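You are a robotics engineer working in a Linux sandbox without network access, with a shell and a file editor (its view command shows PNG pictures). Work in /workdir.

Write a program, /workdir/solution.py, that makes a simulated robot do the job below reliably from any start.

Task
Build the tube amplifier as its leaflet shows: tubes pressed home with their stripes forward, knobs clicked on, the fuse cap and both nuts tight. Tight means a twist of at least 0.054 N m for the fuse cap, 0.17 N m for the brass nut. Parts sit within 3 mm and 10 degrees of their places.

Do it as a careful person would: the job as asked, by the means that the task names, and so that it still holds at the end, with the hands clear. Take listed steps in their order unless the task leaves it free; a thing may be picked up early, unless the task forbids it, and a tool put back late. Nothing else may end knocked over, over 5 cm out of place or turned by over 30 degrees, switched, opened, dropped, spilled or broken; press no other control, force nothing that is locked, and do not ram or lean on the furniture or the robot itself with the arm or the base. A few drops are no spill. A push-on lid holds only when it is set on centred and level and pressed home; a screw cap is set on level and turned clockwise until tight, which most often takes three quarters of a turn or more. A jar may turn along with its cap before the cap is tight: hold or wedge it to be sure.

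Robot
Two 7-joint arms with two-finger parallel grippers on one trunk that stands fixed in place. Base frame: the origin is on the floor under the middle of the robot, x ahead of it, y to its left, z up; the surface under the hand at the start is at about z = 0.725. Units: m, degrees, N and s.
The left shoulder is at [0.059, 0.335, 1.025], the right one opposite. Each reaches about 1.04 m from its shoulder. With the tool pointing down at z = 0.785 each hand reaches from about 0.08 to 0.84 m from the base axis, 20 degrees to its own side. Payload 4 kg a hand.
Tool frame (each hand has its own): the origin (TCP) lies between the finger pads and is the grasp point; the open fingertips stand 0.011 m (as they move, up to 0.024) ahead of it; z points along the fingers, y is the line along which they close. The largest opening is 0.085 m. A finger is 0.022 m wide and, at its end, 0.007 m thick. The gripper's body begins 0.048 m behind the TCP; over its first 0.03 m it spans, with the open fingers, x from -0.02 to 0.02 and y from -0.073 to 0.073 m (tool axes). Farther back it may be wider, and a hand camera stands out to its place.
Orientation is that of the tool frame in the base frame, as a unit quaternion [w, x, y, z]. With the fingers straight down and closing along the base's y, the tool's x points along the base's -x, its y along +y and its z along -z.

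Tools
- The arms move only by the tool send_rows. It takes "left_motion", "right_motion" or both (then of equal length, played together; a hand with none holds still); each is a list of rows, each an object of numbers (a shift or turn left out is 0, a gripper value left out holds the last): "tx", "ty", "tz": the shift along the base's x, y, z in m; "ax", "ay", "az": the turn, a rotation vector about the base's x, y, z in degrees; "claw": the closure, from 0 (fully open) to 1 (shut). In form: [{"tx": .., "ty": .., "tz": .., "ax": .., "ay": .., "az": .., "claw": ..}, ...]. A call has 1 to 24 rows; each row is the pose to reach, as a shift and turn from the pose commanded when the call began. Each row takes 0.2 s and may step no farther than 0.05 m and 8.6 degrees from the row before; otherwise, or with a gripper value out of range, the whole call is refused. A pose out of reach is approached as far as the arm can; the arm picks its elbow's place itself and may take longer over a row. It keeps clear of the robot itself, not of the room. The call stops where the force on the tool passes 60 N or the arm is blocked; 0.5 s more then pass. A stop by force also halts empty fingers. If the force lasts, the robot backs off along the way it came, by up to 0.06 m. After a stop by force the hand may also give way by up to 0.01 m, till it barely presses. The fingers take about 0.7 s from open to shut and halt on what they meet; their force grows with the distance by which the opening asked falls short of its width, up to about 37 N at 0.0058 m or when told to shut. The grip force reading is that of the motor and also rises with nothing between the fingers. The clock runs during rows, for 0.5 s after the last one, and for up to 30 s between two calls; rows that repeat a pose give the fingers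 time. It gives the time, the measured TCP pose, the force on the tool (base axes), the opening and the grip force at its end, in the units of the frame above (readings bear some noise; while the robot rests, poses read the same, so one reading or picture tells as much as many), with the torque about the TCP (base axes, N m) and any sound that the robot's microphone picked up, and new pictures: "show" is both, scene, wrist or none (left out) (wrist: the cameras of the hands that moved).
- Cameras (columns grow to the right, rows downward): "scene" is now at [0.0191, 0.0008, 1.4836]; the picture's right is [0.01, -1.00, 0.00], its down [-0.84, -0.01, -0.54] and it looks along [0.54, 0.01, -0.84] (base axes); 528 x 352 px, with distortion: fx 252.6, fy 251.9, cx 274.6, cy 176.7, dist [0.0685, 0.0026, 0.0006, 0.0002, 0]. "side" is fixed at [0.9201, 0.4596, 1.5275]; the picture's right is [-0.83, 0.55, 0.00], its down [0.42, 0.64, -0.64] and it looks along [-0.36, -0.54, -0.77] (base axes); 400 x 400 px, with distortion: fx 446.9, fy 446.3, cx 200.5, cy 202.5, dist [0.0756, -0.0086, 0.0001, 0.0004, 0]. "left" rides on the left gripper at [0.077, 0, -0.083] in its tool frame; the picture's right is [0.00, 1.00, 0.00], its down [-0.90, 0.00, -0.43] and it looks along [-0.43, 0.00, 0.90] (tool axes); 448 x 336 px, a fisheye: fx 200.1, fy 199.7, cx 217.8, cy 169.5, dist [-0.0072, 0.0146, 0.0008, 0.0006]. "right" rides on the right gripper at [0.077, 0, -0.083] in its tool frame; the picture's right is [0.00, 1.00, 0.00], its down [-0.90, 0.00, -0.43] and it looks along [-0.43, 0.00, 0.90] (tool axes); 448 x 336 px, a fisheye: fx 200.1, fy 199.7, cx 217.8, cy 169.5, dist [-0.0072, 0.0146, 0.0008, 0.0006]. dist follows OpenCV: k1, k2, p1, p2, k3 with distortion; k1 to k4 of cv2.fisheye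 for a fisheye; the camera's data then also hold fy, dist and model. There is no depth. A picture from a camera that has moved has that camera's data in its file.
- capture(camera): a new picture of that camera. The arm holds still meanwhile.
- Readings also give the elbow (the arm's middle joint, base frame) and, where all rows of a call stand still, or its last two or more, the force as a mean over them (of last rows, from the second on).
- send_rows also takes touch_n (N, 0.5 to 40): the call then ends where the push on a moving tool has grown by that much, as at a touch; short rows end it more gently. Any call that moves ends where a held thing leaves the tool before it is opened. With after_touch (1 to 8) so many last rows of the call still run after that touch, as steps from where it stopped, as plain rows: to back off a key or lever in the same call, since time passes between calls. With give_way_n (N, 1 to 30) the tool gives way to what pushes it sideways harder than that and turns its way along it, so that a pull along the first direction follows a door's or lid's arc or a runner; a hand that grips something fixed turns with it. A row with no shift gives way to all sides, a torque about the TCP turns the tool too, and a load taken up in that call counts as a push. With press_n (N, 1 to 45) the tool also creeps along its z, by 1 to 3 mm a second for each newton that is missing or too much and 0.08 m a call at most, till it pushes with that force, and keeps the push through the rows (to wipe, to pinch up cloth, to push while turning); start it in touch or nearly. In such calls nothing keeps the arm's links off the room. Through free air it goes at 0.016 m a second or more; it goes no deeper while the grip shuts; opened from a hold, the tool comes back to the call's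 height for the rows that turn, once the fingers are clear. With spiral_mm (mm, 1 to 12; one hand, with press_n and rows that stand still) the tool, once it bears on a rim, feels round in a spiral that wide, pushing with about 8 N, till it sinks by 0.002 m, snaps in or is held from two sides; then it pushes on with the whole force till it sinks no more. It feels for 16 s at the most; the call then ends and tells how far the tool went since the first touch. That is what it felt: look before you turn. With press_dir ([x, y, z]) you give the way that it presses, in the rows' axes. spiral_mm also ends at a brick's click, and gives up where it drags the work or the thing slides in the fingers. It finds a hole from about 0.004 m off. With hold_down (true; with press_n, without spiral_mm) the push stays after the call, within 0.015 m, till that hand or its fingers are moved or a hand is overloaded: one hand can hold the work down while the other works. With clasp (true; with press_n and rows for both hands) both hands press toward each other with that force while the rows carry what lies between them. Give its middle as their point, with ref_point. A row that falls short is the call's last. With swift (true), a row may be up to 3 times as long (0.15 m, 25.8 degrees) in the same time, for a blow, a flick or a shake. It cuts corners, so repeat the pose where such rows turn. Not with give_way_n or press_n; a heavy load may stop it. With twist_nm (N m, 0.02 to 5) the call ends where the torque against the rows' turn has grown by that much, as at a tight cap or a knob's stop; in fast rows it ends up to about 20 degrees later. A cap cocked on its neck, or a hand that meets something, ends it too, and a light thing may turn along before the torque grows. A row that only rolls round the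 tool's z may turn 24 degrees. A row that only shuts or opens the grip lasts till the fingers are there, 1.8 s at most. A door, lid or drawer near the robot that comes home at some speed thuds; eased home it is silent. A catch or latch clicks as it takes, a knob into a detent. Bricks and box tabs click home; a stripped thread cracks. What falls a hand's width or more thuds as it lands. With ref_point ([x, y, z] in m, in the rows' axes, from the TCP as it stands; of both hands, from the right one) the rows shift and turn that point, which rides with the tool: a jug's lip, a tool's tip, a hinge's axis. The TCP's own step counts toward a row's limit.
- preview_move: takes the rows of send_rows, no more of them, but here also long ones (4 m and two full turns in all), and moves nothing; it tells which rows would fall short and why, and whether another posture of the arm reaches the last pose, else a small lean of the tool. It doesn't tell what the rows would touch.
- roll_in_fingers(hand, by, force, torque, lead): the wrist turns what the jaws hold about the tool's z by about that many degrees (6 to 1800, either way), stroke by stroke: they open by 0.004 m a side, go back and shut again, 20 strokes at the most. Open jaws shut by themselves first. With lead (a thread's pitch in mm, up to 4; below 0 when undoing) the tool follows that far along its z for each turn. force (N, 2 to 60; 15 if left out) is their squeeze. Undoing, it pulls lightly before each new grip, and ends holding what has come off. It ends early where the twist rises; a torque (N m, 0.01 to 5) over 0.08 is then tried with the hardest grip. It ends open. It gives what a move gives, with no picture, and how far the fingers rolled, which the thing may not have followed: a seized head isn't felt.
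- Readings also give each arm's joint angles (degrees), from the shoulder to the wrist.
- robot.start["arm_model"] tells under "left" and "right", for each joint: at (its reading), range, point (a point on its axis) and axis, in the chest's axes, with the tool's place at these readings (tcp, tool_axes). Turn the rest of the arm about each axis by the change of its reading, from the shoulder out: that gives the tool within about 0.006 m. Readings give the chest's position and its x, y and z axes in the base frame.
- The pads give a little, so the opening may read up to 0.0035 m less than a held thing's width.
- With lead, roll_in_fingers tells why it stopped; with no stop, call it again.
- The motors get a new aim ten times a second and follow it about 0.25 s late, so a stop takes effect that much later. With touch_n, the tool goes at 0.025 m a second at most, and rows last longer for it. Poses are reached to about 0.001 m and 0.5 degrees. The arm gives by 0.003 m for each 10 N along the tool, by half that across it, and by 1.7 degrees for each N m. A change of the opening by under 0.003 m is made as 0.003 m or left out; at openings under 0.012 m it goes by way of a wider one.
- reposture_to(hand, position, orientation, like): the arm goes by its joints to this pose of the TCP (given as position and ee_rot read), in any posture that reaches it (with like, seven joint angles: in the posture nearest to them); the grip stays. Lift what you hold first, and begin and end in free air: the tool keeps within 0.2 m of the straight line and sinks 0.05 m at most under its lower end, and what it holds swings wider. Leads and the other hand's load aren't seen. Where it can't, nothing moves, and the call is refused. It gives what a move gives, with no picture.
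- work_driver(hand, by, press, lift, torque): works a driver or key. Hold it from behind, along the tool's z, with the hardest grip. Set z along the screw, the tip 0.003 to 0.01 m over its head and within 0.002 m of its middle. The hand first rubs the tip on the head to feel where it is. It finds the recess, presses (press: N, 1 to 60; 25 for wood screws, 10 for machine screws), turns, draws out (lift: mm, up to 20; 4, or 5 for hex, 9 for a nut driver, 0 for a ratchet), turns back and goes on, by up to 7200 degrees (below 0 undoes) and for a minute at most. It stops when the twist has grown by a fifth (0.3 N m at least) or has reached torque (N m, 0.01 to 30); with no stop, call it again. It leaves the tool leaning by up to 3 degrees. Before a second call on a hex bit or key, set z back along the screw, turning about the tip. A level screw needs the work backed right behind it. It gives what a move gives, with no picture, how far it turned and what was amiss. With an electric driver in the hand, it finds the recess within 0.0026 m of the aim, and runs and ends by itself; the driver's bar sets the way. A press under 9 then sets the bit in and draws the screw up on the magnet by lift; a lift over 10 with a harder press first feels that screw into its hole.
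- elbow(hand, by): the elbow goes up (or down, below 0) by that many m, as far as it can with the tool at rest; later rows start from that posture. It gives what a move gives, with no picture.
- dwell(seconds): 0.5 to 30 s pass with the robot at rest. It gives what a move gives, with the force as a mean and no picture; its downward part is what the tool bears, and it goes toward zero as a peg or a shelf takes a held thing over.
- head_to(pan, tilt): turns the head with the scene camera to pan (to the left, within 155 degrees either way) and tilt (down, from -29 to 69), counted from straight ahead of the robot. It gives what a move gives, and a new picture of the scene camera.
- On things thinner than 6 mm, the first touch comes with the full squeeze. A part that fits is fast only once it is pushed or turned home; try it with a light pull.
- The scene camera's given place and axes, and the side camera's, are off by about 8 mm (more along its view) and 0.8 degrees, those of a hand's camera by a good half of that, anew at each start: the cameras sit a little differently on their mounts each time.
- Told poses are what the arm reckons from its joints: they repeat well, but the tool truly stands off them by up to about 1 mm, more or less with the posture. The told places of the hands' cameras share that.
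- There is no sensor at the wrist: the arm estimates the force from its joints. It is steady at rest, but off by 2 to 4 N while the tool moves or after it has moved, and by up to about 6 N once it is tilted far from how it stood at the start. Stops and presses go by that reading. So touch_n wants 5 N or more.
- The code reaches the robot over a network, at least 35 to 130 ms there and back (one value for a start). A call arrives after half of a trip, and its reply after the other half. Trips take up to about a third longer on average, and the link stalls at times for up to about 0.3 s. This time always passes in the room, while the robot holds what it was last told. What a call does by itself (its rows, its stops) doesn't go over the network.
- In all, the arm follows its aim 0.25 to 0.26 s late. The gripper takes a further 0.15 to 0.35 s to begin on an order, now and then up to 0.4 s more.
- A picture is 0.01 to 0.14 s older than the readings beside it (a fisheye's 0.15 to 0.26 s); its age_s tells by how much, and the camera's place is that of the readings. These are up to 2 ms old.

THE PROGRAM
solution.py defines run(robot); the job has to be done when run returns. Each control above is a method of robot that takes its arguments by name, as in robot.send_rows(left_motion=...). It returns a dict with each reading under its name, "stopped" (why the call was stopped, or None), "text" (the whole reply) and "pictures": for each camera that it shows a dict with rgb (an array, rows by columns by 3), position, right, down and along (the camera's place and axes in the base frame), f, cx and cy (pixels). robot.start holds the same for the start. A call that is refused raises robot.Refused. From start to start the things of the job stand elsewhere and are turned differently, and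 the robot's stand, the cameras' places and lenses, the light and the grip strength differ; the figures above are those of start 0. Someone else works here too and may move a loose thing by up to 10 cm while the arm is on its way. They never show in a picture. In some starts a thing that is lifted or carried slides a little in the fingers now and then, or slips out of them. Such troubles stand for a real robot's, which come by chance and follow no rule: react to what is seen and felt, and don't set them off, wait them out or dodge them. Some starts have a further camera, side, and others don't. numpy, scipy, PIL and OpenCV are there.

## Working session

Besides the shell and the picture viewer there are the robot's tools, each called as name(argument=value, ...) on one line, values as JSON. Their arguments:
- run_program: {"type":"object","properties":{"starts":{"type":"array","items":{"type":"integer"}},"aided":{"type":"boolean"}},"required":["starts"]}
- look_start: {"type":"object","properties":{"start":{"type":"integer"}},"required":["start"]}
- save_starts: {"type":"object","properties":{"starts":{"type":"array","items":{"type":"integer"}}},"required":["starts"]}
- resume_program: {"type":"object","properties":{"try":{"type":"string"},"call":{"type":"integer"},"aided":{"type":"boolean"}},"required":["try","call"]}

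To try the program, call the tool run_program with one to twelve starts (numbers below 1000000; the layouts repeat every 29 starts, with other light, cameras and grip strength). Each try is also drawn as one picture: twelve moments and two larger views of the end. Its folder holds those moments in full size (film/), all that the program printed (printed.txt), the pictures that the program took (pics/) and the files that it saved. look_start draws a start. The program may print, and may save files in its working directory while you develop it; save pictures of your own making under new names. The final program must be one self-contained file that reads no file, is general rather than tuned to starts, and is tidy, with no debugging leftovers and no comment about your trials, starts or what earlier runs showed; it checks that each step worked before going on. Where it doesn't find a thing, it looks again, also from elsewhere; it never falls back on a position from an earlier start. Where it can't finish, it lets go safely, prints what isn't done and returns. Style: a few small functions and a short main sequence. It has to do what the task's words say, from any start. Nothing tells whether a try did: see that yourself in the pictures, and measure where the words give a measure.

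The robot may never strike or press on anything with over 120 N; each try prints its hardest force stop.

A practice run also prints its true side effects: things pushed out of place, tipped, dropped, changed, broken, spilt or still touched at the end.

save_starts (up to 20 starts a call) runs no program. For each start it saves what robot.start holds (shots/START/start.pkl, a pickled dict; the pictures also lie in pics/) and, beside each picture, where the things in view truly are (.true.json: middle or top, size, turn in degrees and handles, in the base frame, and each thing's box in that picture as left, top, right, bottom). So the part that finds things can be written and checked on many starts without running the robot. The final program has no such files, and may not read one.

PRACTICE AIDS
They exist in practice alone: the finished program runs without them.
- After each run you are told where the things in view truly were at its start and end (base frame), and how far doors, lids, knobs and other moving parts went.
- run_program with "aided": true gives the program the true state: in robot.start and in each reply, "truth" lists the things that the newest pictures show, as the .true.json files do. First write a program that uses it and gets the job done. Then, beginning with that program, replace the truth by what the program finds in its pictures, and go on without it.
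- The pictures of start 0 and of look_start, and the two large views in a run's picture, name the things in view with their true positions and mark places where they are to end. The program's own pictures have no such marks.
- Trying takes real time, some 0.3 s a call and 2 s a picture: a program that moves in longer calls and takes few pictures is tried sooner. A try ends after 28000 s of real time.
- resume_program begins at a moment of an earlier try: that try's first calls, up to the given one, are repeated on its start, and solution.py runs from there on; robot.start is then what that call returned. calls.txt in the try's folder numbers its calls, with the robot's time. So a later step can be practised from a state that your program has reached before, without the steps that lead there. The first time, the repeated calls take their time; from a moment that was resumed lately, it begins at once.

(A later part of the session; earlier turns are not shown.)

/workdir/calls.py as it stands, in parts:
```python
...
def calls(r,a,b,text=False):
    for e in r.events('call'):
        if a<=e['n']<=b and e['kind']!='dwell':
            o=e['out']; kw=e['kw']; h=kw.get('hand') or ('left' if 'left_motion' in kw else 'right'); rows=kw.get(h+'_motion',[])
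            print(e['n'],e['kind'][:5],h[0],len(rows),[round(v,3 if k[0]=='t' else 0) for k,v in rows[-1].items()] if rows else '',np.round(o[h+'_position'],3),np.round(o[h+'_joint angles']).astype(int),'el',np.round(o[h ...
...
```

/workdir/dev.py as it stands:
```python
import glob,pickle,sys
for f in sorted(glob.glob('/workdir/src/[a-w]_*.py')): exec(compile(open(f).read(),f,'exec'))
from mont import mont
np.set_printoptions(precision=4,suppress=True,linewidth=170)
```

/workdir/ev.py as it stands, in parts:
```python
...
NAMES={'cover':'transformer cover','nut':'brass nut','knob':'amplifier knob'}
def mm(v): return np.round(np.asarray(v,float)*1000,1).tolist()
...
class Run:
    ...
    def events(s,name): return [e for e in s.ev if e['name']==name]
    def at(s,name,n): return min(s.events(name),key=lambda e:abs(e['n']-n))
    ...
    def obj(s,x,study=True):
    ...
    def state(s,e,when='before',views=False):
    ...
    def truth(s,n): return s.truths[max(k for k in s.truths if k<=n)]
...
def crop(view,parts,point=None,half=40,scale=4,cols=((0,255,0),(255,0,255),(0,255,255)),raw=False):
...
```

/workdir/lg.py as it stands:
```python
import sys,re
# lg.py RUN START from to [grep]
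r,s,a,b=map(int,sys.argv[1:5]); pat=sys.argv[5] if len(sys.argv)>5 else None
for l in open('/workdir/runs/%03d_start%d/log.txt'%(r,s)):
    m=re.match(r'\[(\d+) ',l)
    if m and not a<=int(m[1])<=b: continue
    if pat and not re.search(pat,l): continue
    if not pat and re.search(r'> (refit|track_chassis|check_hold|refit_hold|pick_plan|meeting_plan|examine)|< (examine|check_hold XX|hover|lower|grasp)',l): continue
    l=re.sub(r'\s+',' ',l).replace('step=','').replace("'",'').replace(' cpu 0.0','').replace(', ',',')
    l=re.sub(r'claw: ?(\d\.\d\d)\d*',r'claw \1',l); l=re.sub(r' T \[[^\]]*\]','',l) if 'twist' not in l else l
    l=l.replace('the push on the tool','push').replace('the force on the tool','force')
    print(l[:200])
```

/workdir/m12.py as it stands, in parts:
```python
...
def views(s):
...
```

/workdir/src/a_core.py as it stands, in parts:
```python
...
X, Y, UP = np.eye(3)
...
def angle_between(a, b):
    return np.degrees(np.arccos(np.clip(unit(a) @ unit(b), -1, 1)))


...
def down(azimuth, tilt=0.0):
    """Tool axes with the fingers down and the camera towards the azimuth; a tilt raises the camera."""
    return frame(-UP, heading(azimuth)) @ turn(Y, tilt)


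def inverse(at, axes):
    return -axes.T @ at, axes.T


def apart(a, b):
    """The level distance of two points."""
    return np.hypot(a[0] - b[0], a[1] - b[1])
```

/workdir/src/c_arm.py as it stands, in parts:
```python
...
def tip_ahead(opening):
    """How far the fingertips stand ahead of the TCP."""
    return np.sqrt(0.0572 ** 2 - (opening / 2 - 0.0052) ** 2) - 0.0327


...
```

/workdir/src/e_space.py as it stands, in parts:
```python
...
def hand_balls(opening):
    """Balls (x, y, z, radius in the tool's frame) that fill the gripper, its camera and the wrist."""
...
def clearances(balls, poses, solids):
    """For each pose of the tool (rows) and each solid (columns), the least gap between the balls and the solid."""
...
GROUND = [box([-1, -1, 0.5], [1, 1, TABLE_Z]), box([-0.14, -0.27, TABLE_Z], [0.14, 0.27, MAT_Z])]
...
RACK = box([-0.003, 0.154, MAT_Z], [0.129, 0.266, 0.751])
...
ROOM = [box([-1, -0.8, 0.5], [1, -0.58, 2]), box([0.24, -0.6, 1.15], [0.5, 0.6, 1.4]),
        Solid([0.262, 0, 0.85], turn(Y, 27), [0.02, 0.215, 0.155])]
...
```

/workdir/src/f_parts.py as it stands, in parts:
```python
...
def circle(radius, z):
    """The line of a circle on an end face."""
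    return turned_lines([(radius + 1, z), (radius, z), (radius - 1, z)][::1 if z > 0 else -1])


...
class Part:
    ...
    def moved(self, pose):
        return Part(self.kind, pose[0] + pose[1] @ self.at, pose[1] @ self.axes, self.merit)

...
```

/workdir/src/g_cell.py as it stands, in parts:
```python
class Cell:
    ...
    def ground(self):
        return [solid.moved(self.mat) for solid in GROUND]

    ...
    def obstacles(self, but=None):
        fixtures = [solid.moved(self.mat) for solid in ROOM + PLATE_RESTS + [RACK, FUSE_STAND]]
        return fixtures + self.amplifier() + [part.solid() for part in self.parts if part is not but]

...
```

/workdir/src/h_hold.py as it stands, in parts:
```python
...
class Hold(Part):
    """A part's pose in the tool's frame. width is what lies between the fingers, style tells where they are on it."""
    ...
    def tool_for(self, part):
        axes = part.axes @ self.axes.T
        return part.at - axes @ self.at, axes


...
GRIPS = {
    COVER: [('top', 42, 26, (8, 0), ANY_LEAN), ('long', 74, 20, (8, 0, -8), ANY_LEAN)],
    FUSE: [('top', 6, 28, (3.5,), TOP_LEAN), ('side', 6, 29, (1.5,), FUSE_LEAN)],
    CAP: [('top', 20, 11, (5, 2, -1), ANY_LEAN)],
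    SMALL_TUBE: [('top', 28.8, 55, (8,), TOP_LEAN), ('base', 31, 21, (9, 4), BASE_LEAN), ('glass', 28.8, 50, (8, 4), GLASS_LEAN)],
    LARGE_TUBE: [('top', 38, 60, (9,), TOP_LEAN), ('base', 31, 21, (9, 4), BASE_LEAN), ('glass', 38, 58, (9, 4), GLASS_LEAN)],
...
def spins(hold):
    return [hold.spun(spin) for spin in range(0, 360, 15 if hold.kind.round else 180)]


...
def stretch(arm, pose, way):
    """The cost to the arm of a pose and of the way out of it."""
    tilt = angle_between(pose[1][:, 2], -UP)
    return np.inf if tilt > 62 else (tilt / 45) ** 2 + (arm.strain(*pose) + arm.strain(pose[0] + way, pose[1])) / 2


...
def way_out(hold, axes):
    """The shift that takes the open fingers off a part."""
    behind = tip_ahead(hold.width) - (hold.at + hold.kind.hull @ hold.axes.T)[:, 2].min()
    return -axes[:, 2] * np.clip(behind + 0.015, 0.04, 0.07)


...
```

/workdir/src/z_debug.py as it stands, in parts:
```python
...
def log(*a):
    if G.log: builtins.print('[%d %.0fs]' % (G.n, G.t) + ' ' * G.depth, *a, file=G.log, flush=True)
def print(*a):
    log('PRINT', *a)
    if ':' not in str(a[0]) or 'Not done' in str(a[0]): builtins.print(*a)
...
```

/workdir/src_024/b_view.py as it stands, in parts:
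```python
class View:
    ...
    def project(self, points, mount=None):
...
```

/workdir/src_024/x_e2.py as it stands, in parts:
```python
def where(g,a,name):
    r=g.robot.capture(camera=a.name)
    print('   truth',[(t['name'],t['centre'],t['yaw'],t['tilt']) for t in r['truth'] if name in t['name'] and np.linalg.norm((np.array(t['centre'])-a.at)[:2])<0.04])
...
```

```bash
cd /workdir; for s in 35 37 42 43 48 50 52 56 57 70; do echo "== $s"; grep -E 'PRINT' runs/025_start$s/log.txt | grep -v 'Not done' | sed -E 's/ +PRINT//' | cut -c1-110 | awk '{k=$0; sub(/^\[[^]]*\]/,"",k); if (k==p) n++; else {if(n) print "   x" n; n=0; print; p=k}} END {if(n) print "   x" n}'; done
```

```text
== 35
[260 522s] left small tube: the small tube slipped out of the fingers
[466 943s] right small tube: the grip on the small tube failed
   x10
[1160 2370s] right small tube: the small tube is no longer where it was
== 37
[378 756s] inject: spin 26
[383 769s] left small tube: the left small tube has shifted in the fingers
[482 943s] right small tube: the right small tube has shifted in the fingers
[573 1093s] inject: spin 16
[1245 2366s] The amplifier is built.
== 42
[275 548s] inject: spin 13
   x1
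[398 766s] right small tube: the right small tube has shifted in the fingers
[479 908s] inject: spin 9
[814 1599s] right nut: the grip on the nut failed
[1096 2183s] The amplifier is built.
== 43
[314 596s] inject: spin -13
[321 615s] left small tube: the left small tube has shifted in the fingers
[426 795s] right small tube: the right small tube has shifted in the fingers
   x1
[540 990s] inject: spin -9
[1127 2130s] The amplifier is built.
== 48
[297 591s] inject: spin 26
[302 604s] left small tube: the left small tube has shifted in the fingers
   x1
[438 872s] right small tube: the stripe of the small tube was not seen
[538 1047s] inject: spin 16
[663 1293s] right spacer: the grip on the spacer failed
[1173 2326s] The amplifier is built.
== 50
[563 1222s] inject: spin 9
[588 1268s] right small tube: no way to grip the small tube
   x4
[798 1748s] right small tube: the small tube is no longer where it was
[864 1886s] right small tube: the grip on the small tube failed
[937 2058s] right small tube: no way to grip the small tube
[1000 2213s] right small tube: the small tube is no longer where it was
[1047 2319s] right small tube: the grip on the small tube failed
[1095 2404s] right small tube: no way to grip the small tube
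   x1
== 52
[305 559s] left small tube: the stripe of the small tube was not seen
[459 827s] inject: spin 16
[520 944s] right large tube: the right large tube has shifted in the fingers
[664 1265s] right spacer: the spacer slipped out of the fingers
[1192 2320s] The amplifier is built.
== 56
[253 504s] left small tube: no way to grip the small tube
[385 737s] right small tube: no way to grip the small tube
   x2
[557 1098s] right small tube: the grip on the small tube failed
   x1
[671 1325s] right small tube: the small tube is no longer where it was
[705 1393s] right small tube: the grip on the small tube failed
[779 1548s] right small tube: the small tube is no longer where it was
[890 1787s] right small tube: no way to grip the small tube
[954 1935s] right small tube: the grip on the small tube failed
   x2
== 57
[307 605s] inject: spin -16
[351 707s] left small tube: the left small tube does not go on to its place
[508 975s] right small tube: the right small tube has shifted in the fingers
[593 1123s] inject: spin -11
[619 1168s] right large tube: no way to grip the large tube
   x2
[667 1269s] right large tube: the grip on the large tube failed
   x1
[703 1337s] right large tube: no way to grip the large tube
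[771 1479s] right large tube: the grip on the large tube failed
   x1
[879 1692s] right large tube: no way to grip the large tube
[1034 2003s] right large tube: the grip on the large tube failed
   x2
== 70
[301 576s] inject: spin -20
[306 589s] left small tube: the left small tube has shifted in the fingers
[457 913s] right small tube: the grip on the small tube failed
   x3
[794 1644s] right small tube: the small tube is no longer where it was
   x1
[1052 2199s] right small tube: the grip on the small tube failed
[1070 2235s] right small tube: the small tube is no longer where it was
   x2
[1127 2345s] right small tube: the grip on the small tube failed
   x1
```

```bash
cd /workdir && python lg.py 25 50 575 660 'refit|pick_plan|PRINT|> examine' | cut -c1-210 | head -16; echo; python lg.py 25 70 425 700 'refit|pick_plan|PRINT|> examine|^\S+ \S+ +\. ' | cut -c1-230 | head -40
```

```text
[575 1247s] > examine <small tube [692.5,293.7,740.2] tilt 92 m 0.93> 
[588 1268s] > refit <small tube [692.5,293.7,740.2] tilt 92 m 0.93> (v581 v584 v588) 
[588 1268s] < refit <small tube [693.0,293.4,741.3] tilt 92 m 0.95> cpu 3.0 err [-1.0,0.4,1.3] tilt 92/92 yaw -93/74.0 
[588 1268s] > pick_plan <small tube [693.0,293.4,741.3] tilt 92 m 0.95> (v581 v584 v588) right small tube 
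[588 1268s] ! pick_plan Trouble(no way to grip the small tube) 
[588 1268s] PRINT right small tube: no way to grip the small tube 
[589 1275s] > examine <small tube [693.0,293.4,741.3] tilt 92 m 0.95> 
[598 1290s] > refit <small tube [693.0,293.4,741.3] tilt 92 m 0.95> (v592 v595 v598) 
[598 1290s] < refit <small tube [692.9,292.9,741.1] tilt 92 m 0.94> cpu 3.0 err [-1.1,-0.1,1.1] tilt 92/92 yaw -93/74.0 
[598 1290s] > pick_plan <small tube [692.9,292.9,741.1] tilt 92 m 0.94> (v592 v595 v598) right small tube 
[598 1290s] ! pick_plan Trouble(no way to grip the small tube) 
[598 1290s] PRINT right small tube: no way to grip the small tube 
[599 1298s] > examine <small tube [692.9,292.9,741.1] tilt 92 m 0.94> 
[608 1312s] > refit <small tube [692.9,292.9,741.1] tilt 92 m 0.94> (v602 v605 v608) 
[608 1312s] < refit <small tube [693.1,292.6,740.8] tilt 93 m 0.96> cpu 2.7 err [-0.9,-0.4,0.8] tilt 93/92 yaw -93/74.0 
[608 1312s] > pick_plan <small tube [693.1,292.6,740.8] tilt 93 m 0.96> (v602 v605 v608) right small tube 

[434 865s] > refit <small tube [634.5,-486.7,749.1] tilt 115 m 0.51> (v425 v428 v434) 
[434 865s] < refit <small tube [627.3,-484.8,749.4] tilt 113 m 0.19> cpu 1.9 err [118.3,-460.8,-57.6] tilt 113/3 yaw -48/34.0 
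[434 865s] > examine <large tube [832.1,-409.3,771.4] tilt 24 m 0.89> 
[449 895s] > refit <large tube [832.1,-409.3,771.4] tilt 24 m 0.89> (v441 v444 v449) 
[449 895s] < refit <small tube [843.9,-424.2,763.9] tilt 8 m 0.68> cpu 1.7 err [334.9,-400.2,-43.1] tilt 8/3 yaw -89/34.0 
[449 895s] > pick_plan <small tube [843.9,-424.2,763.9] tilt 8 m 0.68> (v441 v444 v449) right small tube 
[449 895s] < pick_plan (right <hold small tube top lean 30 at [-8.2,0.0,30.0]> ([0.839,-0.423,0.795] z[0.39,0.05,-0.92]) 0.049 False) cpu 2.4 
[454 909s] . r {touch_n: 6} [838.9,-423.0,793.7] F [-0.5,0.6,0.6] w 0.0491 
[457 913s] PRINT right small tube: the grip on the small tube failed 
[509 998s] > examine <small tube [711.6,342.0,740.6] tilt 90 m 0.62> 
[519 1033s] > refit <small tube [711.6,342.0,740.6] tilt 90 m 0.62> (v512 v515 v519) 
[519 1033s] < refit <small tube [711.3,341.7,741.4] tilt 90 m 0.45> cpu 2.6 err [0.3,0.7,1.4] tilt 90/92 yaw -11/-10.0 
[519 1033s] > examine <small tube [843.9,-424.2,763.9] tilt 8 m 0.68> 
[532 1064s] > refit <small tube [843.9,-424.2,763.9] tilt 8 m 0.68> (v524 v527 v532) 
[532 1064s] < refit <small tube [848.5,-429.2,763.7] tilt 11 m 0.81> cpu 1.6 err [339.5,-405.2,-43.3] tilt 11/3 yaw -90/34.0 
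[532 1064s] > pick_plan <small tube [848.5,-429.2,763.7] tilt 11 m 0.81> (v524 v527 v532) right small tube 
[532 1064s] < pick_plan (right <hold small tube top lean -30 at [8.2,0.0,30.0]> ([0.845,-0.428,0.795] z[0.23,-0.26,-0.94]) 0.049 False) cpu 2.4 
[538 1081s] . r {touch_n: 6} [844.6,-428.2,794.2] F [-1.2,0.6,0.5] w 0.0491 
[541 1085s] PRINT right small tube: the grip on the small tube failed 
[583 1154s] > examine <large tube [836.4,250.7,744.5] tilt 93 m 0.83> 
[593 1191s] > refit <large tube [836.4,250.7,744.5] tilt 93 m 0.83> (v586 v589 v593) 
[593 1191s] < refit <large tube [836.5,250.4,743.3] tilt 90 m 0.92> cpu 2.6 err [0.5,-0.6,-0.7] tilt 90/90 yaw -33/-33.0 
[593 1191s] > examine <small tube [633.9,-483.9,750.1] tilt 116 m 0.48> 
[607 1219s] > refit <small tube [633.9,-483.9,750.1] tilt 116 m 0.48> (v598 v601 v607) 
[607 1219s] < refit <small tube [632.3,-447.5,749.6] tilt 110 m 0.21> cpu 2.9 err [123.3,-423.5,-57.4] tilt 110/3 yaw -69/34.0 
[607 1219s] > examine <large tube [834.6,-405.4,771.1] tilt 12 m 0.87> 
[620 1249s] > refit <large tube [834.6,-405.4,771.1] tilt 12 m 0.87> (v612 v615 v620) 
[620 1249s] < refit <large tube [860.2,-415.3,743.4] tilt 90 m 0.66> cpu 2.8 err [98.2,-605.3,-43.6] tilt 90/0 yaw -89/-89.0 
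[620 1249s] > examine <small tube [848.5,-429.2,763.7] tilt 11 m 0.81> 
[632 1270s] > refit <small tube [848.5,-429.2,763.7] tilt 11 m 0.81> (v624 v627 v632) 
[632 1270s] < refit <small tube [859.0,-430.7,763.7] tilt 8 m 0.85> cpu 1.7 err [350.0,-406.7,-43.3] tilt 8/3 yaw -89/34.0 
[632 1270s] > pick_plan <small tube [859.0,-430.7,763.7] tilt 8 m 0.85> (v624 v627 v632) right small tube 
[632 1270s] < pick_plan (right <hold small tube top lean 20 at [-5.6,0.0,31.3]> ([0.851,-0.434,0.794] z[0.41,0.11,-0.9]) 0.049 False) cpu 1.8 
[638 1284s] . r {touch_n: 6} [852.1,-435.0,794.5] F [-0.9,2.0,0.0] w 0.0491 
[641 1289s] PRINT right small tube: the grip on the small tube failed 
[687 1369s] > examine <small tube [711.5,341.2,740.6] tilt 93 m 0.67> 
[697 1413s] > refit <small tube [711.5,341.2,740.6] tilt 93 m 0.67> (v690 v693 v697) 
[697 1413s] < refit <small tube [710.1,341.6,740.7] tilt 92 m 0.43> cpu 2.6 err [-0.9,0.6,0.7] tilt 92/92 yaw -9/-10.0 
[697 1413s] > examine <small tube [859.0,-430.7,763.7] tilt 8 m 0.85> 
```

```bash
cd /workdir && python lg.py 25 56 235 560 '< refit |< pick_plan|PRINT|> examine' | cut -c1-190 | head -24; echo; python lg.py 25 57 605 710 '< refit |< pick_plan|PRINT|> examine' | cut -c1-190 | head -20; python lg.py 25 35 245 470 '< refit |< pick_plan|PRINT|> examine|thud' | cut -c1-190 | head -20
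```

```text
[241 481s] > examine <small tube [702.2,290.3,740.8] tilt 93 m 0.84> 
[253 504s] < refit <small tube [702.3,290.1,740.9] tilt 90 m 0.83> cpu 3.1 err [-0.7,1.1,0.9] tilt 90/92 yaw -93/-105.0 
[253 504s] PRINT left small tube: no way to grip the small tube 
[254 512s] > examine <small tube [632.6,219.1,750.0] tilt 92 m 0.83> 
[267 535s] < refit <small tube [633.3,219.4,750.2] tilt 91 m 1.05> cpu 3.0 err [0.3,1.4,0.2] tilt 91/92 yaw -2/-16.0 
[267 535s] < pick_plan (left <hold small tube base lean 80 at [17.2,0.0,16.5]> ([0.629,0.234,0.769] z[0.26,0.17,-0.95]) 0.051 False) cpu 5.1 
[373 716s] > examine <small tube [702.3,290.1,740.9] tilt 90 m 0.83> 
[385 737s] < refit <small tube [702.1,290.4,741.2] tilt 90 m 0.82> cpu 3.8 err [-0.9,1.4,1.2] tilt 90/92 yaw -93/-105.0 
[385 737s] PRINT right small tube: no way to grip the small tube 
[386 745s] > examine <small tube [702.1,290.4,741.2] tilt 90 m 0.82> 
[397 762s] < refit <small tube [702.5,289.9,741.0] tilt 91 m 0.76> cpu 3.7 err [-0.5,0.9,1.0] tilt 91/92 yaw -91/-105.0 
[397 762s] PRINT right small tube: no way to grip the small tube 
[398 770s] > examine <large tube [876.6,298.8,744.1] tilt 90 m 0.91> 
[408 787s] < refit <large tube [876.5,298.2,743.7] tilt 90 m 1.08> cpu 3.1 err [-0.5,0.2,-0.3] tilt 90/90 yaw -159/-159.0 
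[449 859s] > examine <large tube [763.3,181.8,786.4] tilt 1 m 0.74> 
[459 897s] < refit <large tube [762.7,182.1,787.2] tilt 0 m 0.74> cpu 4.0 err [-0.3,1.1,0.2] tilt 0/0 yaw -90/-90.0 
[459 897s] > examine <small tube [702.5,289.9,741.0] tilt 91 m 0.76> 
[469 918s] < refit <small tube [702.6,289.7,740.9] tilt 91 m 0.79> cpu 3.2 err [-0.4,0.7,0.9] tilt 91/92 yaw -91/-105.0 
[469 918s] PRINT right small tube: no way to grip the small tube 
[507 983s] > examine <small tube [967.1,-493.9,739.6] tilt 91 m 0.45> 
[519 1025s] < refit <large tube [958.7,-498.9,743.8] tilt 90 m 0.67> cpu 1.7 err [195.7,-679.9,-43.2] tilt 90/0 yaw -178/-90.0 
[519 1025s] > examine <large tube [836.7,-411.5,773.7] tilt 2 m 0.83> 
[531 1049s] < refit <large tube [861.1,-415.5,743.4] tilt 90 m 0.65> cpu 1.8 err [98.1,-596.5,-43.6] tilt 90/0 yaw -89/-90.0 
[531 1049s] > examine <large tube [924.1,-415.8,745.2] tilt 94 m 0.80> 

[607 1147s] > examine <large tube [777.4,82.9,750.2] tilt 95 m 0.68> 
[619 1168s] < refit <large tube [776.0,82.5,745.8] tilt 102 m 0.95> cpu 1.5 err [-0.0,1.5,-1.2] tilt 102/102 yaw -78/-84.0 
[619 1168s] PRINT right large tube: no way to grip the large tube 
[620 1173s] > examine <large tube [776.0,82.5,745.8] tilt 102 m 0.95> 
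[632 1196s] < refit <large tube [776.2,82.8,745.8] tilt 102 m 0.96> cpu 2.1 err [0.2,1.8,-1.2] tilt 102/102 yaw -79/-84.0 
[632 1196s] PRINT right large tube: no way to grip the large tube 
[633 1202s] > examine <large tube [776.2,82.8,745.8] tilt 102 m 0.96> 
[642 1218s] < refit <large tube [776.6,83.1,745.7] tilt 102 m 0.96> cpu 1.5 err [0.6,2.1,-1.3] tilt 102/102 yaw -79/-84.0 
[642 1218s] PRINT right large tube: no way to grip the large tube 
[643 1223s] > examine <large tube [790.7,-556.4,773.8] tilt 9 m 0.80> 
[656 1250s] < refit <large tube [811.2,-567.7,743.8] tilt 89 m 0.70> cpu 1.3 err [279.2,-446.7,-76.2] tilt 89/2 yaw -91/-160.0 
[656 1250s] < pick_plan (right <hold large tube base lean 110 at [26.3,0.0,24.1]> ([0.778,-0.567,0.757] z[0.36,-0.01,-0.93]) 0.051 False) cpu 2.1 
[667 1269s] PRINT right large tube: the grip on the large tube failed 
[668 1271s] > examine <large tube [901.2,-585.8,748.3] tilt 77 m 0.68> 
[681 1291s] < refit <large tube [916.4,-589.7,743.7] tilt 89 m 0.70> cpu 1.2 err [384.4,-468.7,-76.3] tilt 89/2 yaw -5/-160.0 
[681 1291s] < pick_plan (right <hold large tube base lean 90 at [28.0,0.0,19.6]> ([0.908,-0.561,0.759] z[0.57,-0.07,-0.82]) 0.040 False) cpu 1.8 
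[692 1312s] PRINT right large tube: the grip on the large tube failed 
[693 1314s] > examine <large tube [776.6,83.1,745.7] tilt 102 m 0.96> 
[703 1337s] < refit <large tube [776.1,83.1,745.9] tilt 102 m 1.02> cpu 1.5 err [0.1,2.1,-1.1] tilt 102/102 yaw -79/-84.0 
[703 1337s] PRINT right large tube: no way to grip the large tube 
[252 493s] < refit <small tube [623.7,193.5,749.8] tilt 90 m 1.01> cpu 3.4 err [-0.3,0.5,-0.2] tilt 90/92 yaw -15/153.0 
[252 493s] < pick_plan (left <hold small tube base lean 90 at [17.5,0.0,14.6]> ([0.619,0.177,0.764] z[0.0,-0.0,-1.0]) 0.051 False) cpu 5.0 
[260 522s] PRINT left small tube: the small tube slipped out of the fingers 
[260 522s] > examine <small tube [619.0,190.8,776.6] tilt 0 m 2.00> 
[261 523s] . l {} [613.8,173.8,947.3] F [-0.8,0.8,0.1] w 0.0852 thud 
[270 535s] < refit <small tube [623.0,157.8,768.2] tilt 37 m -0.09> cpu 3.7 err [-48.0,-164.2,24.2] tilt 37/83 yaw -96/-163.0 
[270 535s] > examine <large tube [527.4,102.7,774.0] tilt 94 m 0.49> 
[280 562s] < refit <large tube [526.9,103.7,774.7] tilt 84 m 0.02> cpu 2.8 err [-236.1,-77.3,-12.3] tilt 84/0 yaw -70/-90.0 
[280 562s] > examine <small tube [670.8,322.2,742.6] tilt 86 m 0.78> 
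[290 590s] < refit <small tube [671.1,321.6,743.5] tilt 83 m 0.73> cpu 3.1 err [0.1,-0.4,-0.5] tilt 83/83 yaw -17/-163.0 
[290 590s] < pick_plan (left <hold small tube base lean 80 at [17.2,0.0,11.5]> ([0.67,0.305,0.756] z[0.03,-0.05,-1.0]) 0.051 False) cpu 4.4 
[347 690s] > examine <large tube [762.3,181.1,787.6] tilt 1 m 1.01> 
[358 711s] < refit <large tube [762.2,181.4,787.8] tilt 1 m 0.99> cpu 3.7 err [-0.8,0.4,0.8] tilt 1/0 yaw -90/-90.0 
[358 711s] > examine <large tube [762.4,245.0,787.5] tilt 0 m 0.78> 
[368 733s] < refit <large tube [761.8,244.8,787.3] tilt 0 m 0.80> cpu 2.9 err [-1.2,-0.2,0.3] tilt 0/0 yaw -90/-90.0 
[410 798s] > examine <large tube [734.5,97.8,770.7] tilt 49 m 0.74> 
[424 844s] < refit <small tube [742.5,74.8,765.1] tilt 45 m 0.37> cpu 3.9 err [218.5,76.8,-42.9] tilt 45/2 yaw -82/27.0 
[424 844s] > examine <small tube [686.8,17.5,810.6] tilt 17 m 0.46> 
[434 876s] < refit <small tube [683.8,16.2,809.3] tilt 27 m 0.03> cpu 2.7 err [159.8,18.2,1.3] tilt 27/2 yaw -90/27.0 
[434 876s] > examine <large tube [834.2,-406.1,774.9] tilt 8 m 0.82> 
```

```bash
cd /workdir && python lg.py 25 35 252 262 | cut -c1-220; cat trace.py | head -20; python trace.py 25 35 "small tube" 250 272 | cut -c1-200; python - <<'EOF'
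from ev import *
r=Run(25,35)
for x in r.events('call'):
    if 255<=x['n']<=262:
        o=x['out']; print(x['n'],o['t'],o['text'][:400].replace('\n',' | '))
EOF
```

```text
[252 493s] < refit <small tube [623.7,193.5,749.8] tilt 90 m 1.01> cpu 3.4 err [-0.3,0.5,-0.2] tilt 90/92 yaw -15/153.0 
[252 493s] < pick_plan (left <hold small tube base lean 90 at [17.5,0.0,14.6]> ([0.619,0.177,0.764] z[0.0,-0.0,-1.0]) 0.051 False) cpu 5.0 
[252 493s] > grasp left <small tube [623.7,193.5,749.8] tilt 90 m 1.01> <hold small tube base lean 90 at [17.5,0.0,14.6]> ([0.619,0.177,0.764] z[0.0,-0.0,-1.0]) 0.051 left small tube 
[257 510s] . l {touch_n: 6} [619.1,176.2,765.1] F [-2.3,1.8,3.5] w 0.0512 
[259 512s] < meeting_plan (<hold small tube top lean 0 at [0.0,0.0,32.3]> <small tube [330.0,0.0,830.0] tilt 55 m 0.00>) cpu 5.7 
[260 522s] . l {} (foot,[120.3,110.7,160.4]) F [-0.8,0.8,0.4] w 0.0 row 5 (left hand): the held thing left the tool; the commanded pose is now the measured on 
[260 522s] PRINT left small tube: the small tube slipped out of the fingers 
[260 522s] > recover (small tube large tube) 
[260 522s] < recover 
[261 523s] . l {} [613.8,173.8,947.3] F [-0.8,0.8,0.1] w 0.0852 thud 
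from ev import *
import sys
r=Run(int(sys.argv[1]),int(sys.argv[2])); names=sys.argv[3].split(','); a,b=map(int,sys.argv[4:6]); seen=[]
for n,T in r.truths.items():
    if a<=n<=b:
        for t in T:
            if t['name'] in names:
                k=np.r_[np.array(t['centre'])*1000,t['tilt']]
                if not any(nm==t['name'] and np.abs(k-q).max()<2.5 for nm,q in seen): seen.append((t['name'],k)); print(n,t['name'],k.round().astype(int).tolist(),t['yaw'])
252 small tube [671, 322, 744, 83] -163.0
252 small tube [624, 193, 750, 92] 153.0
264 small tube [593, 172, 16, 92] -53.0
255 507.1 t: 507.1 | left_position: [0.6187, 0.1766, 0.8041] | left_ee_rot: [0.004, 0.792, 0.611, 0.002] | left_contact_force: [-0.2, 0.9, 0.3] | left_mean force: [-0.25, 0.9, 0.33] | left_torque: [-0.11, 0.05, -0.08] | left_width: 0.0512 | left_grip_force: 0.1 | left_joint angles: [25.8, 50.6, 20.1, 76.4, -18.9, 55.8, -77.2] | left_elbow: [0.357, 0.193, 1.29] | right_position: [0.4201, -0.3597, 0.9392] | right_ee_rot: [0.0, 0.9
257 509.5 t: 509.5 | left_position: [0.6191, 0.1762, 0.7651] | left_ee_rot: [0.005, 0.792, 0.611, 0.002] | left_contact_force: [-2.3, 1.8, 3.5] | left_torque: [-0.19, -0.21, -0.06] | left_width: 0.0512 | left_grip_force: 0.6 | left_joint angles: [25.3, 53.9, 19.1, 77.6, -20.0, 51.2, -76.4] | left_elbow: [0.3709, 0.1889, 1.271] | right_position: [0.4201, -0.3597, 0.9393] | right_ee_rot: [0.0, 0.966, 0.26, 0.004] | right_contact_f
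258 510.8 t: 510.8 | left_position: [0.6188, 0.1765, 0.7646] | left_ee_rot: [0.003, 0.792, 0.611, 0.0] | left_contact_force: [-0.9, 0.1, 2.8] | left_mean force: [-1.26, 0.87, 2.78] | left_torque: [0.08, -0.01, -0.09] | left_width: 0.0312 | left_grip_force: 41.1 | left_joint angles: [25.2, 54.1, 19.1, 77.2, -20.0, 51.7, -76.4] | left_elbow: [0.372, 0.19, 1.27] | right_position: [0.4201, -0.3597, 0.9393] | right_ee_rot: [0.0, 0.96
259 512.2 t: 512.2 | left_position: [0.6189, 0.1764, 0.7944] | left_ee_rot: [0.003, 0.792, 0.61, 0.0] | left_contact_force: [1.6, 1.2, 0.1] | left_torque: [-0.1, 0.26, -0.2] | left_width: 0.0312 | left_grip_force: 41.0 | left_joint angles: [25.6, 51.5, 19.8, 76.4, -19.1, 55.0, -77.0] | left_elbow: [0.3609, 0.192, 1.2849] | right_position: [0.4201, -0.3597, 0.9392] | right_ee_rot: [0.0, 0.966, 0.26, 0.004] | right_contact_force: 
260 521.5 t: 521.5 | left_position: [0.6138, 0.1739, 0.9469] | left_ee_rot: [0.004, 0.804, 0.595, -0.006] | left_contact_force: [-0.8, 0.8, 0.4] | left_torque: [-0.1, -0.09, 0.0] | left_width: 0.0 | left_grip_force: 30.8 | left_joint angles: [25.9, 41.3, 21.6, 66.3, -15.4, 75.1, -78.2] | left_elbow: [0.3139, 0.2129, 1.34] | right_position: [0.4201, -0.3597, 0.9392] | right_ee_rot: [0.0, 0.966, 0.26, 0.004] | right_contact_force:
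261 523.2 t: 523.2 | left_position: [0.6138, 0.1738, 0.9473] | left_ee_rot: [0.004, 0.804, 0.595, -0.006] | left_contact_force: [-0.8, 0.8, 0.1] | left_mean force: [-0.83, 0.78, 0.14] | left_torque: [-0.1, -0.1, -0.02] | left_width: 0.0852 | left_grip_force: 0.0 | left_joint angles: [25.9, 41.2, 21.6, 66.3, -15.4, 75.1, -78.2] | left_elbow: [0.3139, 0.2129, 1.34] | right_position: [0.4201, -0.3597, 0.9392] | right_ee_rot: [0.0, 
262 525.0 t: 525.0 | left_position: [0.6144, 0.1741, 0.8624] | left_ee_rot: [-0.069, 0.789, 0.604, 0.092] | left_contact_force: [-1.3, 0.7, 0.3] | left_torque: [-0.08, -0.14, -0.09] | left_width: 0.0852 | left_grip_force: 0.0 | left_joint angles: [36.5, 48.1, 27.4, 73.1, -7.6, 62.8, -88.8] | left_elbow: [0.3171, 0.1471, 1.304] | right_position: [0.42, -0.3598, 0.9392] | right_ee_rot: [0.0, 0.966, 0.26, 0.004] | right_contact_for
```

```bash
cd /workdir && cat > slips.py <<'EOF'
from ev import *
import sys
for d in sorted(glob.glob('runs/02[2-9]_start*')+glob.glob('runs/03*_start*')):
    if not os.path.exists(d+'/events.pkl'): continue
    L=[l for l in open(d+'/log.txt') if 'slipped out' in l and 'PRINT' in l]
    if not L: continue
    r=Run('/workdir/'+d); calls={x['n']:x for x in r.events('call')}
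    for l in L:
        n=int(l.split()[0][1:]); o=calls[n]['out']; h='left' if 'left_motion' in calls[n]['kw'] else 'right'
        g=max((e for e in r.events('grasp') if e['n0']<n),key=lambda e:e['n0']); kind=g['args'][1][1]
        before=[t for t in r.truth(g['n0']) if t['name']==NAMES.get(kind,kind)]
        e=min((e for e in r.events('grasp') if e['n0']>n),key=lambda e:e['n0'],default=None)
        print(d[5:],n,kind,mm(o[h+'_position']),'dt %.0f'%(o['t']-g['t']),'from',mm(g['args'][1][2]),'next',e and (e['n0']-n,mm(e['args'][1][2])))
EOF
python slips.py
```

```text
023_start0 135 fuse [703.4, -141.1, 917.3] dt 3 from [761.0, -242.9, 751.0] next (47, [709.2, -158.1, 740.0])
023_start18 268 small tube [618.5, 26.5, 801.3] dt 0 from [605.0, 20.9, 751.8] next (26, [608.4, 15.4, 752.1])
023_start25 235 small tube [629.2, 199.3, 799.8] dt 2 from [634.2, 186.0, 751.1] next (27, [567.6, 327.7, 740.5])
023_start5 537 spacer [365.0, 130.2, 773.3] dt 13 from [671.0, -340.9, 732.2] next (18, [380.8, 115.8, 742.3])
024_start29 891 nut [761.5, -263.9, 946.8] dt 5 from [804.0, -260.4, 736.4] next (71, [783.4, -313.1, 730.1])
024_start29 970 nut [768.2, -295.2, 892.2] dt 2 from [783.4, -313.1, 730.1] next (27, [799.2, -358.8, 730.4])
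024_start32 779 guard plate [422.3, -61.6, 846.1] dt 0 from [448.6, -55.8, 802.1] next None
024_start40 360 fuse cap [430.3, 343.8, 941.4] dt 15 from [459.0, 71.2, 785.8] next (897, [718.7, 106.4, 746.0])
024_start45 698 large tube [751.7, 315.2, 920.6] dt 4 from [736.8, 330.8, 742.0] next (22, [811.3, 324.1, 743.2])
025_start35 260 small tube [613.8, 173.9, 946.9] dt 9 from [623.7, 193.5, 749.8] next (30, [671.1, 321.6, 743.5])
025_start52 664 spacer [541.9, 14.9, 926.9] dt 3 from [402.1, 166.4, 741.8] next (21, [538.5, 67.6, 742.5])
```

```bash
cd /workdir && cat > t14.py <<'EOF'
from ev import *
rows=[]
for s,n in ((50,588),(56,253),(57,619),(70,519)):
    r=Run(25,s); e=r.at('refit',n); c=r.state(e); _,g,views=r.obj(e['args']); p=r.obj(e['result'])
    rows.append(np.hstack([crop(v,[p],half=75,scale=2,raw=(i!=0)) for i,v in enumerate(views[:3])]))
Image.fromarray(np.vstack(rows)).save('v14.png')
EOF
python t14.py
```

```text
(no output)
```

View /workdir/v14.png

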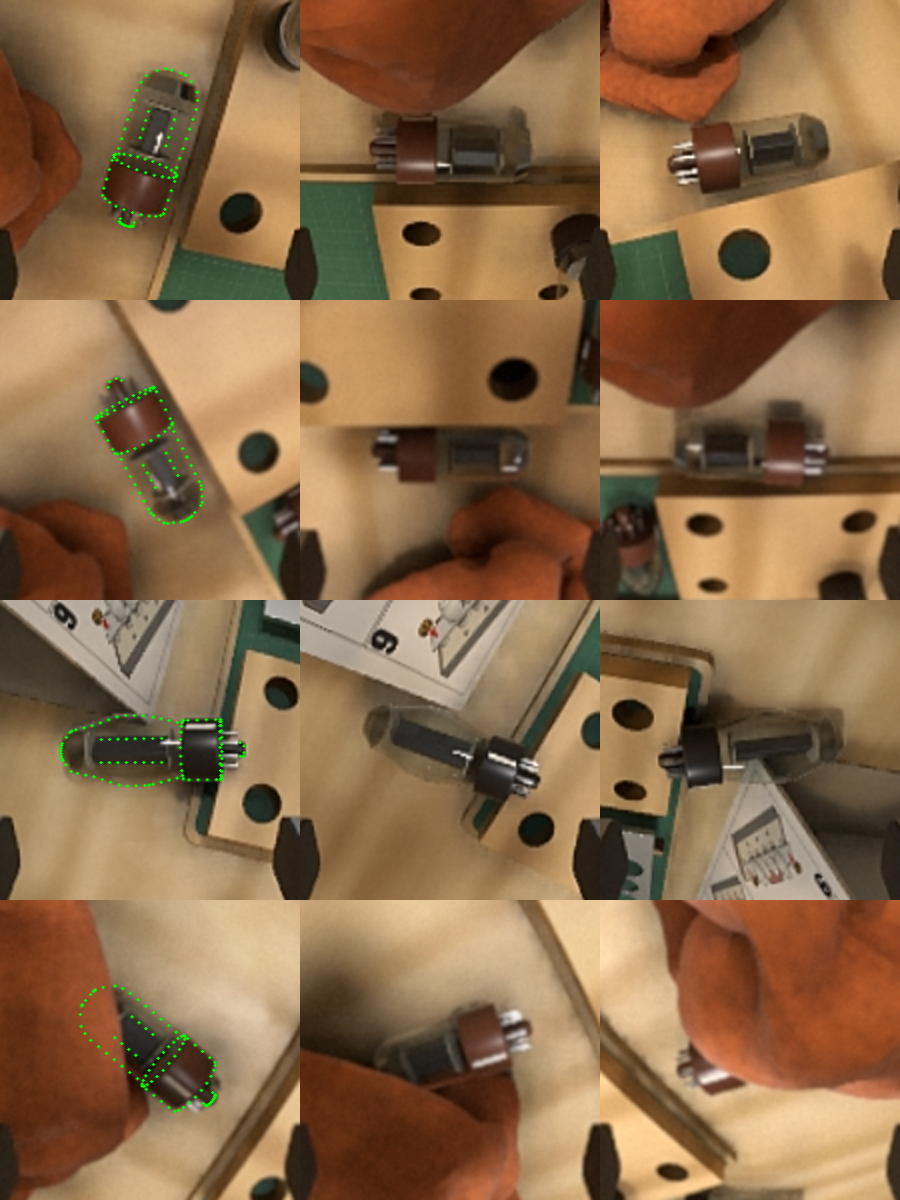

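```bash
cd /workdir && cat > t15.py <<'EOF'
from ev import *
NM='table mat wall shelf leaflet rest rest rack fstand deck trafo'.split()
for s,n in ((50,588),(56,253),(57,619),(70,519)):
    r=Run(25,s); e=r.at('refit',n); c=r.state(e); p=r.obj(e['result']); c.parts=[q for q in c.parts if apart(q.at,p.at)>0.01]
    solids=c.ground()+c.obstacles(); print(s,'mat frame',mm(p.moved(inverse(*c.mat)).at),p.axes[:,2].round(2),'mat',mm(c.mat[0]),[ (t['centre']) for t in r.truth(n) if 'mat' in t['name']])
    res=[]
    for style,width,height,_,_ in GRIPS[p.kind][1:]:
      for depth,lean in product((9,4,1),[s*l for s in(-1,1) for l in range(40,141,10)]):
        axes=down(0,lean).T; h=Hold(p.kind,UP*(tip_ahead(width/1000)-depth/1000)+axes@[0,0,p.kind.height/2-height/1000],axes,width/1000,style)
        for k,sp in enumerate(spins(h)):
            pose=sp.tool_for(p)
            if pose[1][2,2]>-0.45: continue
            st=min(stretch(a,pose,UP*.03) for a in c.arms)
            if st==np.inf: continue
            way=way_out(h,pose[1]); g=clearances(hand_balls(h.width+.009),[(pose[0]+sh*way,pose[1]) for sh in(0,.15,.4,.7,1)],solids).min(0)
            g=np.where([q.loose for q in solids],1,g); i=g.argmin()
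            res.append((g[i]*1000,style,depth,lean,round(angle_between(pose[1][:,2],-UP)),round(st,1),NM[i] if i<len(NM) else i))
    for d in (9,4,1):
        print('   ',d,[('%.1f'%x[0],x[1][0])+x[3:] for x in sorted([x for x in res if x[2]==d],key=lambda x:-x[0])[:4]])
EOF
python t15.py
```

```text
50 mat frame [33.0, 286.9, 741.3] [ 1.   -0.05 -0.04] mat [660.0, 6.5, 0.0] []
    9 [('-5.4', 'b', -100, 31, np.float64(0.8), 'rack'), ('-5.4', 'b', 100, 31, np.float64(0.5), 'rack'), ('-5.4', 'b', -90, 30, np.float64(1.2), 'rack'), ('-5.4', 'b', 90, 30, np.float64(0.4), 'rack')]
    4 [('-1.0', 'b', -90, 30, np.float64(1.2), 'rack'), ('-1.0', 'b', 90, 30, np.float64(0.4), 'rack'), ('-1.5', 'b', -100, 31, np.float64(0.8), 'rack'), ('-1.5', 'b', 100, 31, np.float64(0.5), 'rack')]
    1 [('2.0', 'b', -90, 30, np.float64(1.2), 'rack'), ('2.0', 'b', 90, 30, np.float64(0.4), 'rack'), ('1.5', 'b', -100, 31, np.float64(0.8), 'rack'), ('1.5', 'b', 100, 31, np.float64(0.5), 'rack')]
56 mat frame [39.8, 284.6, 740.9] [-1.    0.06 -0.  ] mat [662.5, 5.5, 0.0] []
    9 [('-6.4', 'b', -90, 30, np.float64(0.5), 'rack'), ('-6.4', 'b', 90, 30, np.float64(1.3), 'rack'), ('-6.9', 'g', -80, 32, np.float64(0.5), 'rack'), ('-6.9', 'g', 80, 32, np.float64(0.8), 'rack')]
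    4 [('-2.0', 'b', -90, 30, np.float64(0.5), 'rack'), ('-2.0', 'b', 90, 30, np.float64(1.3), 'rack'), ('-2.8', 'g', -90, 30, np.float64(0.4), 'rack'), ('-2.8', 'g', 90, 30, np.float64(1.1), 'rack')]
    1 [('0.6', 'b', -90, 30, np.float64(0.5), 'rack'), ('0.6', 'b', 90, 30, np.float64(1.3), 'rack'), ('0.0', 'g', -90, 30, np.float64(0.4), 'rack'), ('0.0', 'g', 90, 30, np.float64(1.1), 'rack')]
57 mat frame [165.5, 226.0, 745.8] [ 0.96  0.21 -0.2 ] mat [610.5, -143.5, 0.0] []
    9 [('-3.1', 'b', 120, 24, np.float64(0.3), 'rack'), ('-3.1', 'b', -120, 24, np.float64(0.9), 'rack'), ('-3.1', 'b', 130, 32, np.float64(0.5), 'rack'), ('-3.1', 'b', -130, 32, np.float64(0.5), 'rack')]
    4 [('0.3', 'g', -140, 40, np.float64(0.9), 'leaflet'), ('0.3', 'g', 140, 40, np.float64(0.8), 'leaflet'), ('0.3', 'g', 120, 31, np.float64(1.0), 'leaflet'), ('-0.6', 'b', -120, 24, np.float64(0.9), 'rack')]
    1 [('3.1', 'g', -140, 40, np.float64(0.9), 'leaflet'), ('3.1', 'g', 140, 40, np.float64(0.8), 'leaflet'), ('2.5', 'g', 120, 31, np.float64(1.0), 'leaflet'), ('1.6', 'g', -130, 30, np.float64(1.2), 'leaflet')]
70 mat frame [49.8, 328.2, 741.4] [0.18 0.98 0.01] mat [661.5, 13.5, 0.0] []
    9 [('6.7', 'g', 90, 2, np.float64(0.0), 'table'), ('6.7', 'g', -90, 2, np.float64(0.0), 'table'), ('6.5', 'b', 90, 2, np.float64(0.0), 'table'), ('6.5', 'b', -90, 2, np.float64(0.0), 'table')]
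    4 [('11.7', 'g', 90, 2, np.float64(0.0), 'table'), ('11.7', 'g', -90, 2, np.float64(0.0), 'table'), ('11.5', 'b', 90, 2, np.float64(0.0), 'table'), ('11.5', 'b', -90, 2, np.float64(0.0), 'table')]
    1 [('14.7', 'g', 90, 2, np.float64(0.0), 'table'), ('14.7', 'g', -90, 2, np.float64(0.0), 'table'), ('14.5', 'b', 90, 2, np.float64(0.0), 'table'), ('14.5', 'b', -90, 2, np.float64(0.0), 'table')]
```

```bash
cd /workdir && cat > t16.py <<'EOF'
from ev import *
def boxlines(b):
    P=[]
    for ax in range(3):
        for i,j in product((-1,1),(-1,1)):
            v=np.zeros((60,3)); v[:,ax]=np.linspace(-1,1,60); v[:,(ax+1)%3]=i; v[:,(ax+2)%3]=j; P.append(b.at+(v*b.half)@b.axes.T)
    return np.vstack(P)
rows=[]
for s,n in ((50,588),(57,619)):
    r=Run(25,s); e=r.at('refit',n); c=r.state(e); _,g,views=r.obj(e['args']); p=r.obj(e['result']); ims=[]
    for v in views[:3]:
        half,sc=65,3; im=crop(v,[p],half=half,scale=sc,raw=True); cc=np.round(v.project(p.at)).astype(int)
        for b,col in ((RACK,(255,0,255)),(GROUND[1],(0,255,255)),(ROOM[2],(0,0,255))):
            P=boxlines(b.moved(c.mat)); P=P[P[:,2]>0.724]
            for u in (v.project(P)-cc+half+0.5)*sc-0.5: cv2.circle(im,(int(u[0]),int(u[1])),1,col,-1)
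        ims.append(im)
    rows.append(np.hstack(ims))
Image.fromarray(np.vstack(rows)).save('v16.png')
EOF
python t16.py; grep -h '< take_stock' runs/02[45]_start*/log.txt | sed -E 's/.*cpu [0-9.]+ //' | cut -c1-150 | head -22 | cut -c1-135
```

```text
([660.0, 3.0, 0.0], np.float64(-2.000621890372531e-12), None, ['<cover [549.2, 203.0, 754.4] tilt 2 m 1.08>', '<large tube [764.1, 175.
([611.0, 5.5, 0.0], np.float64(-2.000621890372531e-12), None, ['<spacer [687.2, -181.4, 751.6] tilt 1 m 1.34>', '<cover [521.8, 216.4, 
([615.0, -80.0, 0.0], np.float64(-2.000621890372531e-12), None, ['<small tube [590.9, 104.2, 750.2] tilt 93 m 0.96>', '<large tube [717
([610.0, -44.5, 0.0], np.float64(2.000621890372531e-12), {'name': 'green work mat', 'centre': [0.608, -0.048, 0.738], 'size': [0.54, 0.
([611.0, -46.5, 0.0], np.float64(-2.000621890372531e-12), {'name': 'green work mat', 'centre': [0.608, -0.048, 0.738], 'size': [0.54, 0
([607.5, -40.5, 0.0], np.float64(0.9999999999969994), None, ['<large tube [707.1, 201.2, 787.5] tilt 0 m 1.03>', '<cover [487.7, 115.5,
([604.0, -8.5, 0.0], np.float64(-2.000621890372531e-12), {'name': 'green work mat', 'centre': [0.605, -0.013, 0.738], 'size': [0.54, 0.
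([662.0, 12.5, 0.0], np.float64(-2.000621890372531e-12), None, ['<cover [557.8, 219.1, 754.4] tilt 2 m 0.99>', '<large tube [836.8, 250
([661.0, 6.5, 0.0], np.float64(2.000621890372531e-12), {'name': 'green work mat', 'centre': [0.658, 0.002, 0.738], 'size': [0.54, 0.28,
([657.0, 5.5, 0.0], np.float64(-2.000621890372531e-12), None, ['<cover [540.9, 199.0, 755.3] tilt 1 m 1.06>', '<large tube [847.2, 253.
([607.5, 75.0, 0.0], np.float64(-3.4999999999924998), None, ['<cover [565.8, 252.9, 752.8] tilt 1 m 1.19>', '<spacer [594.2, -105.4, 75
([658.5, 5.5, 0.0], np.float64(-2.000621890372531e-12), {'name': 'green work mat', 'centre': [0.658, 0.002, 0.738], 'size': [0.54, 0.28
([607.0, -44.0, 0.0], np.float64(-2.000621890372531e-12), None, ['<small tube [566.4, 67.7, 750.5] tilt 93 m 0.94>', '<large tube [775.
([609.5, 5.5, 0.0], np.float64(2.000621890372531e-12), {'name': 'green work mat', 'centre': [0.608, 0.002, 0.738], 'size': [0.54, 0.28,
([655.5, 20.5, 0.0], np.float64(-2.000621890372531e-12), None, ['<cover [500.9, 190.2, 750.0] tilt 168 m 1.08>', '<large tube [759.9, 2
([644.0, -72.5, 0.0], np.float64(0.9999999999969994), None, ['<large tube [816.2, 182.1, 742.4] tilt 89 m 1.07>', '<small tube [596.6, 
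([660.0, 6.5, 0.0], np.float64(2.000621890372531e-12), None, ['<small tube [677.4, 180.9, 777.1] tilt 0 m 1.13>', '<cover [534.3, 291.3
([611.5, -93.5, 0.0], np.float64(-2.000621890372531e-12), {'name': 'green work mat', 'centre': [0.609, -0.097, 0.738], 'size': [0.54, 0
([662.5, 5.5, 0.0], np.float64(2.000621890372531e-12), None, ['<cover [533.3, 219.5, 754.1] tilt 1 m 1.08>', '<large tube [876.6, 298.8
([610.5, -143.5, 0.0], np.float64(-2.000621890372531e-12), None, ['<small tube [571.8, 40.3, 750.9] tilt 94 m 0.96>', '<spacer [668.8, 
([661.5, 13.5, 0.0], np.float64(-2.000621890372531e-12), None, ['<cover [558.7, 219.9, 753.8] tilt 0 m 1.07>', '<large tube [832.1, -40
```

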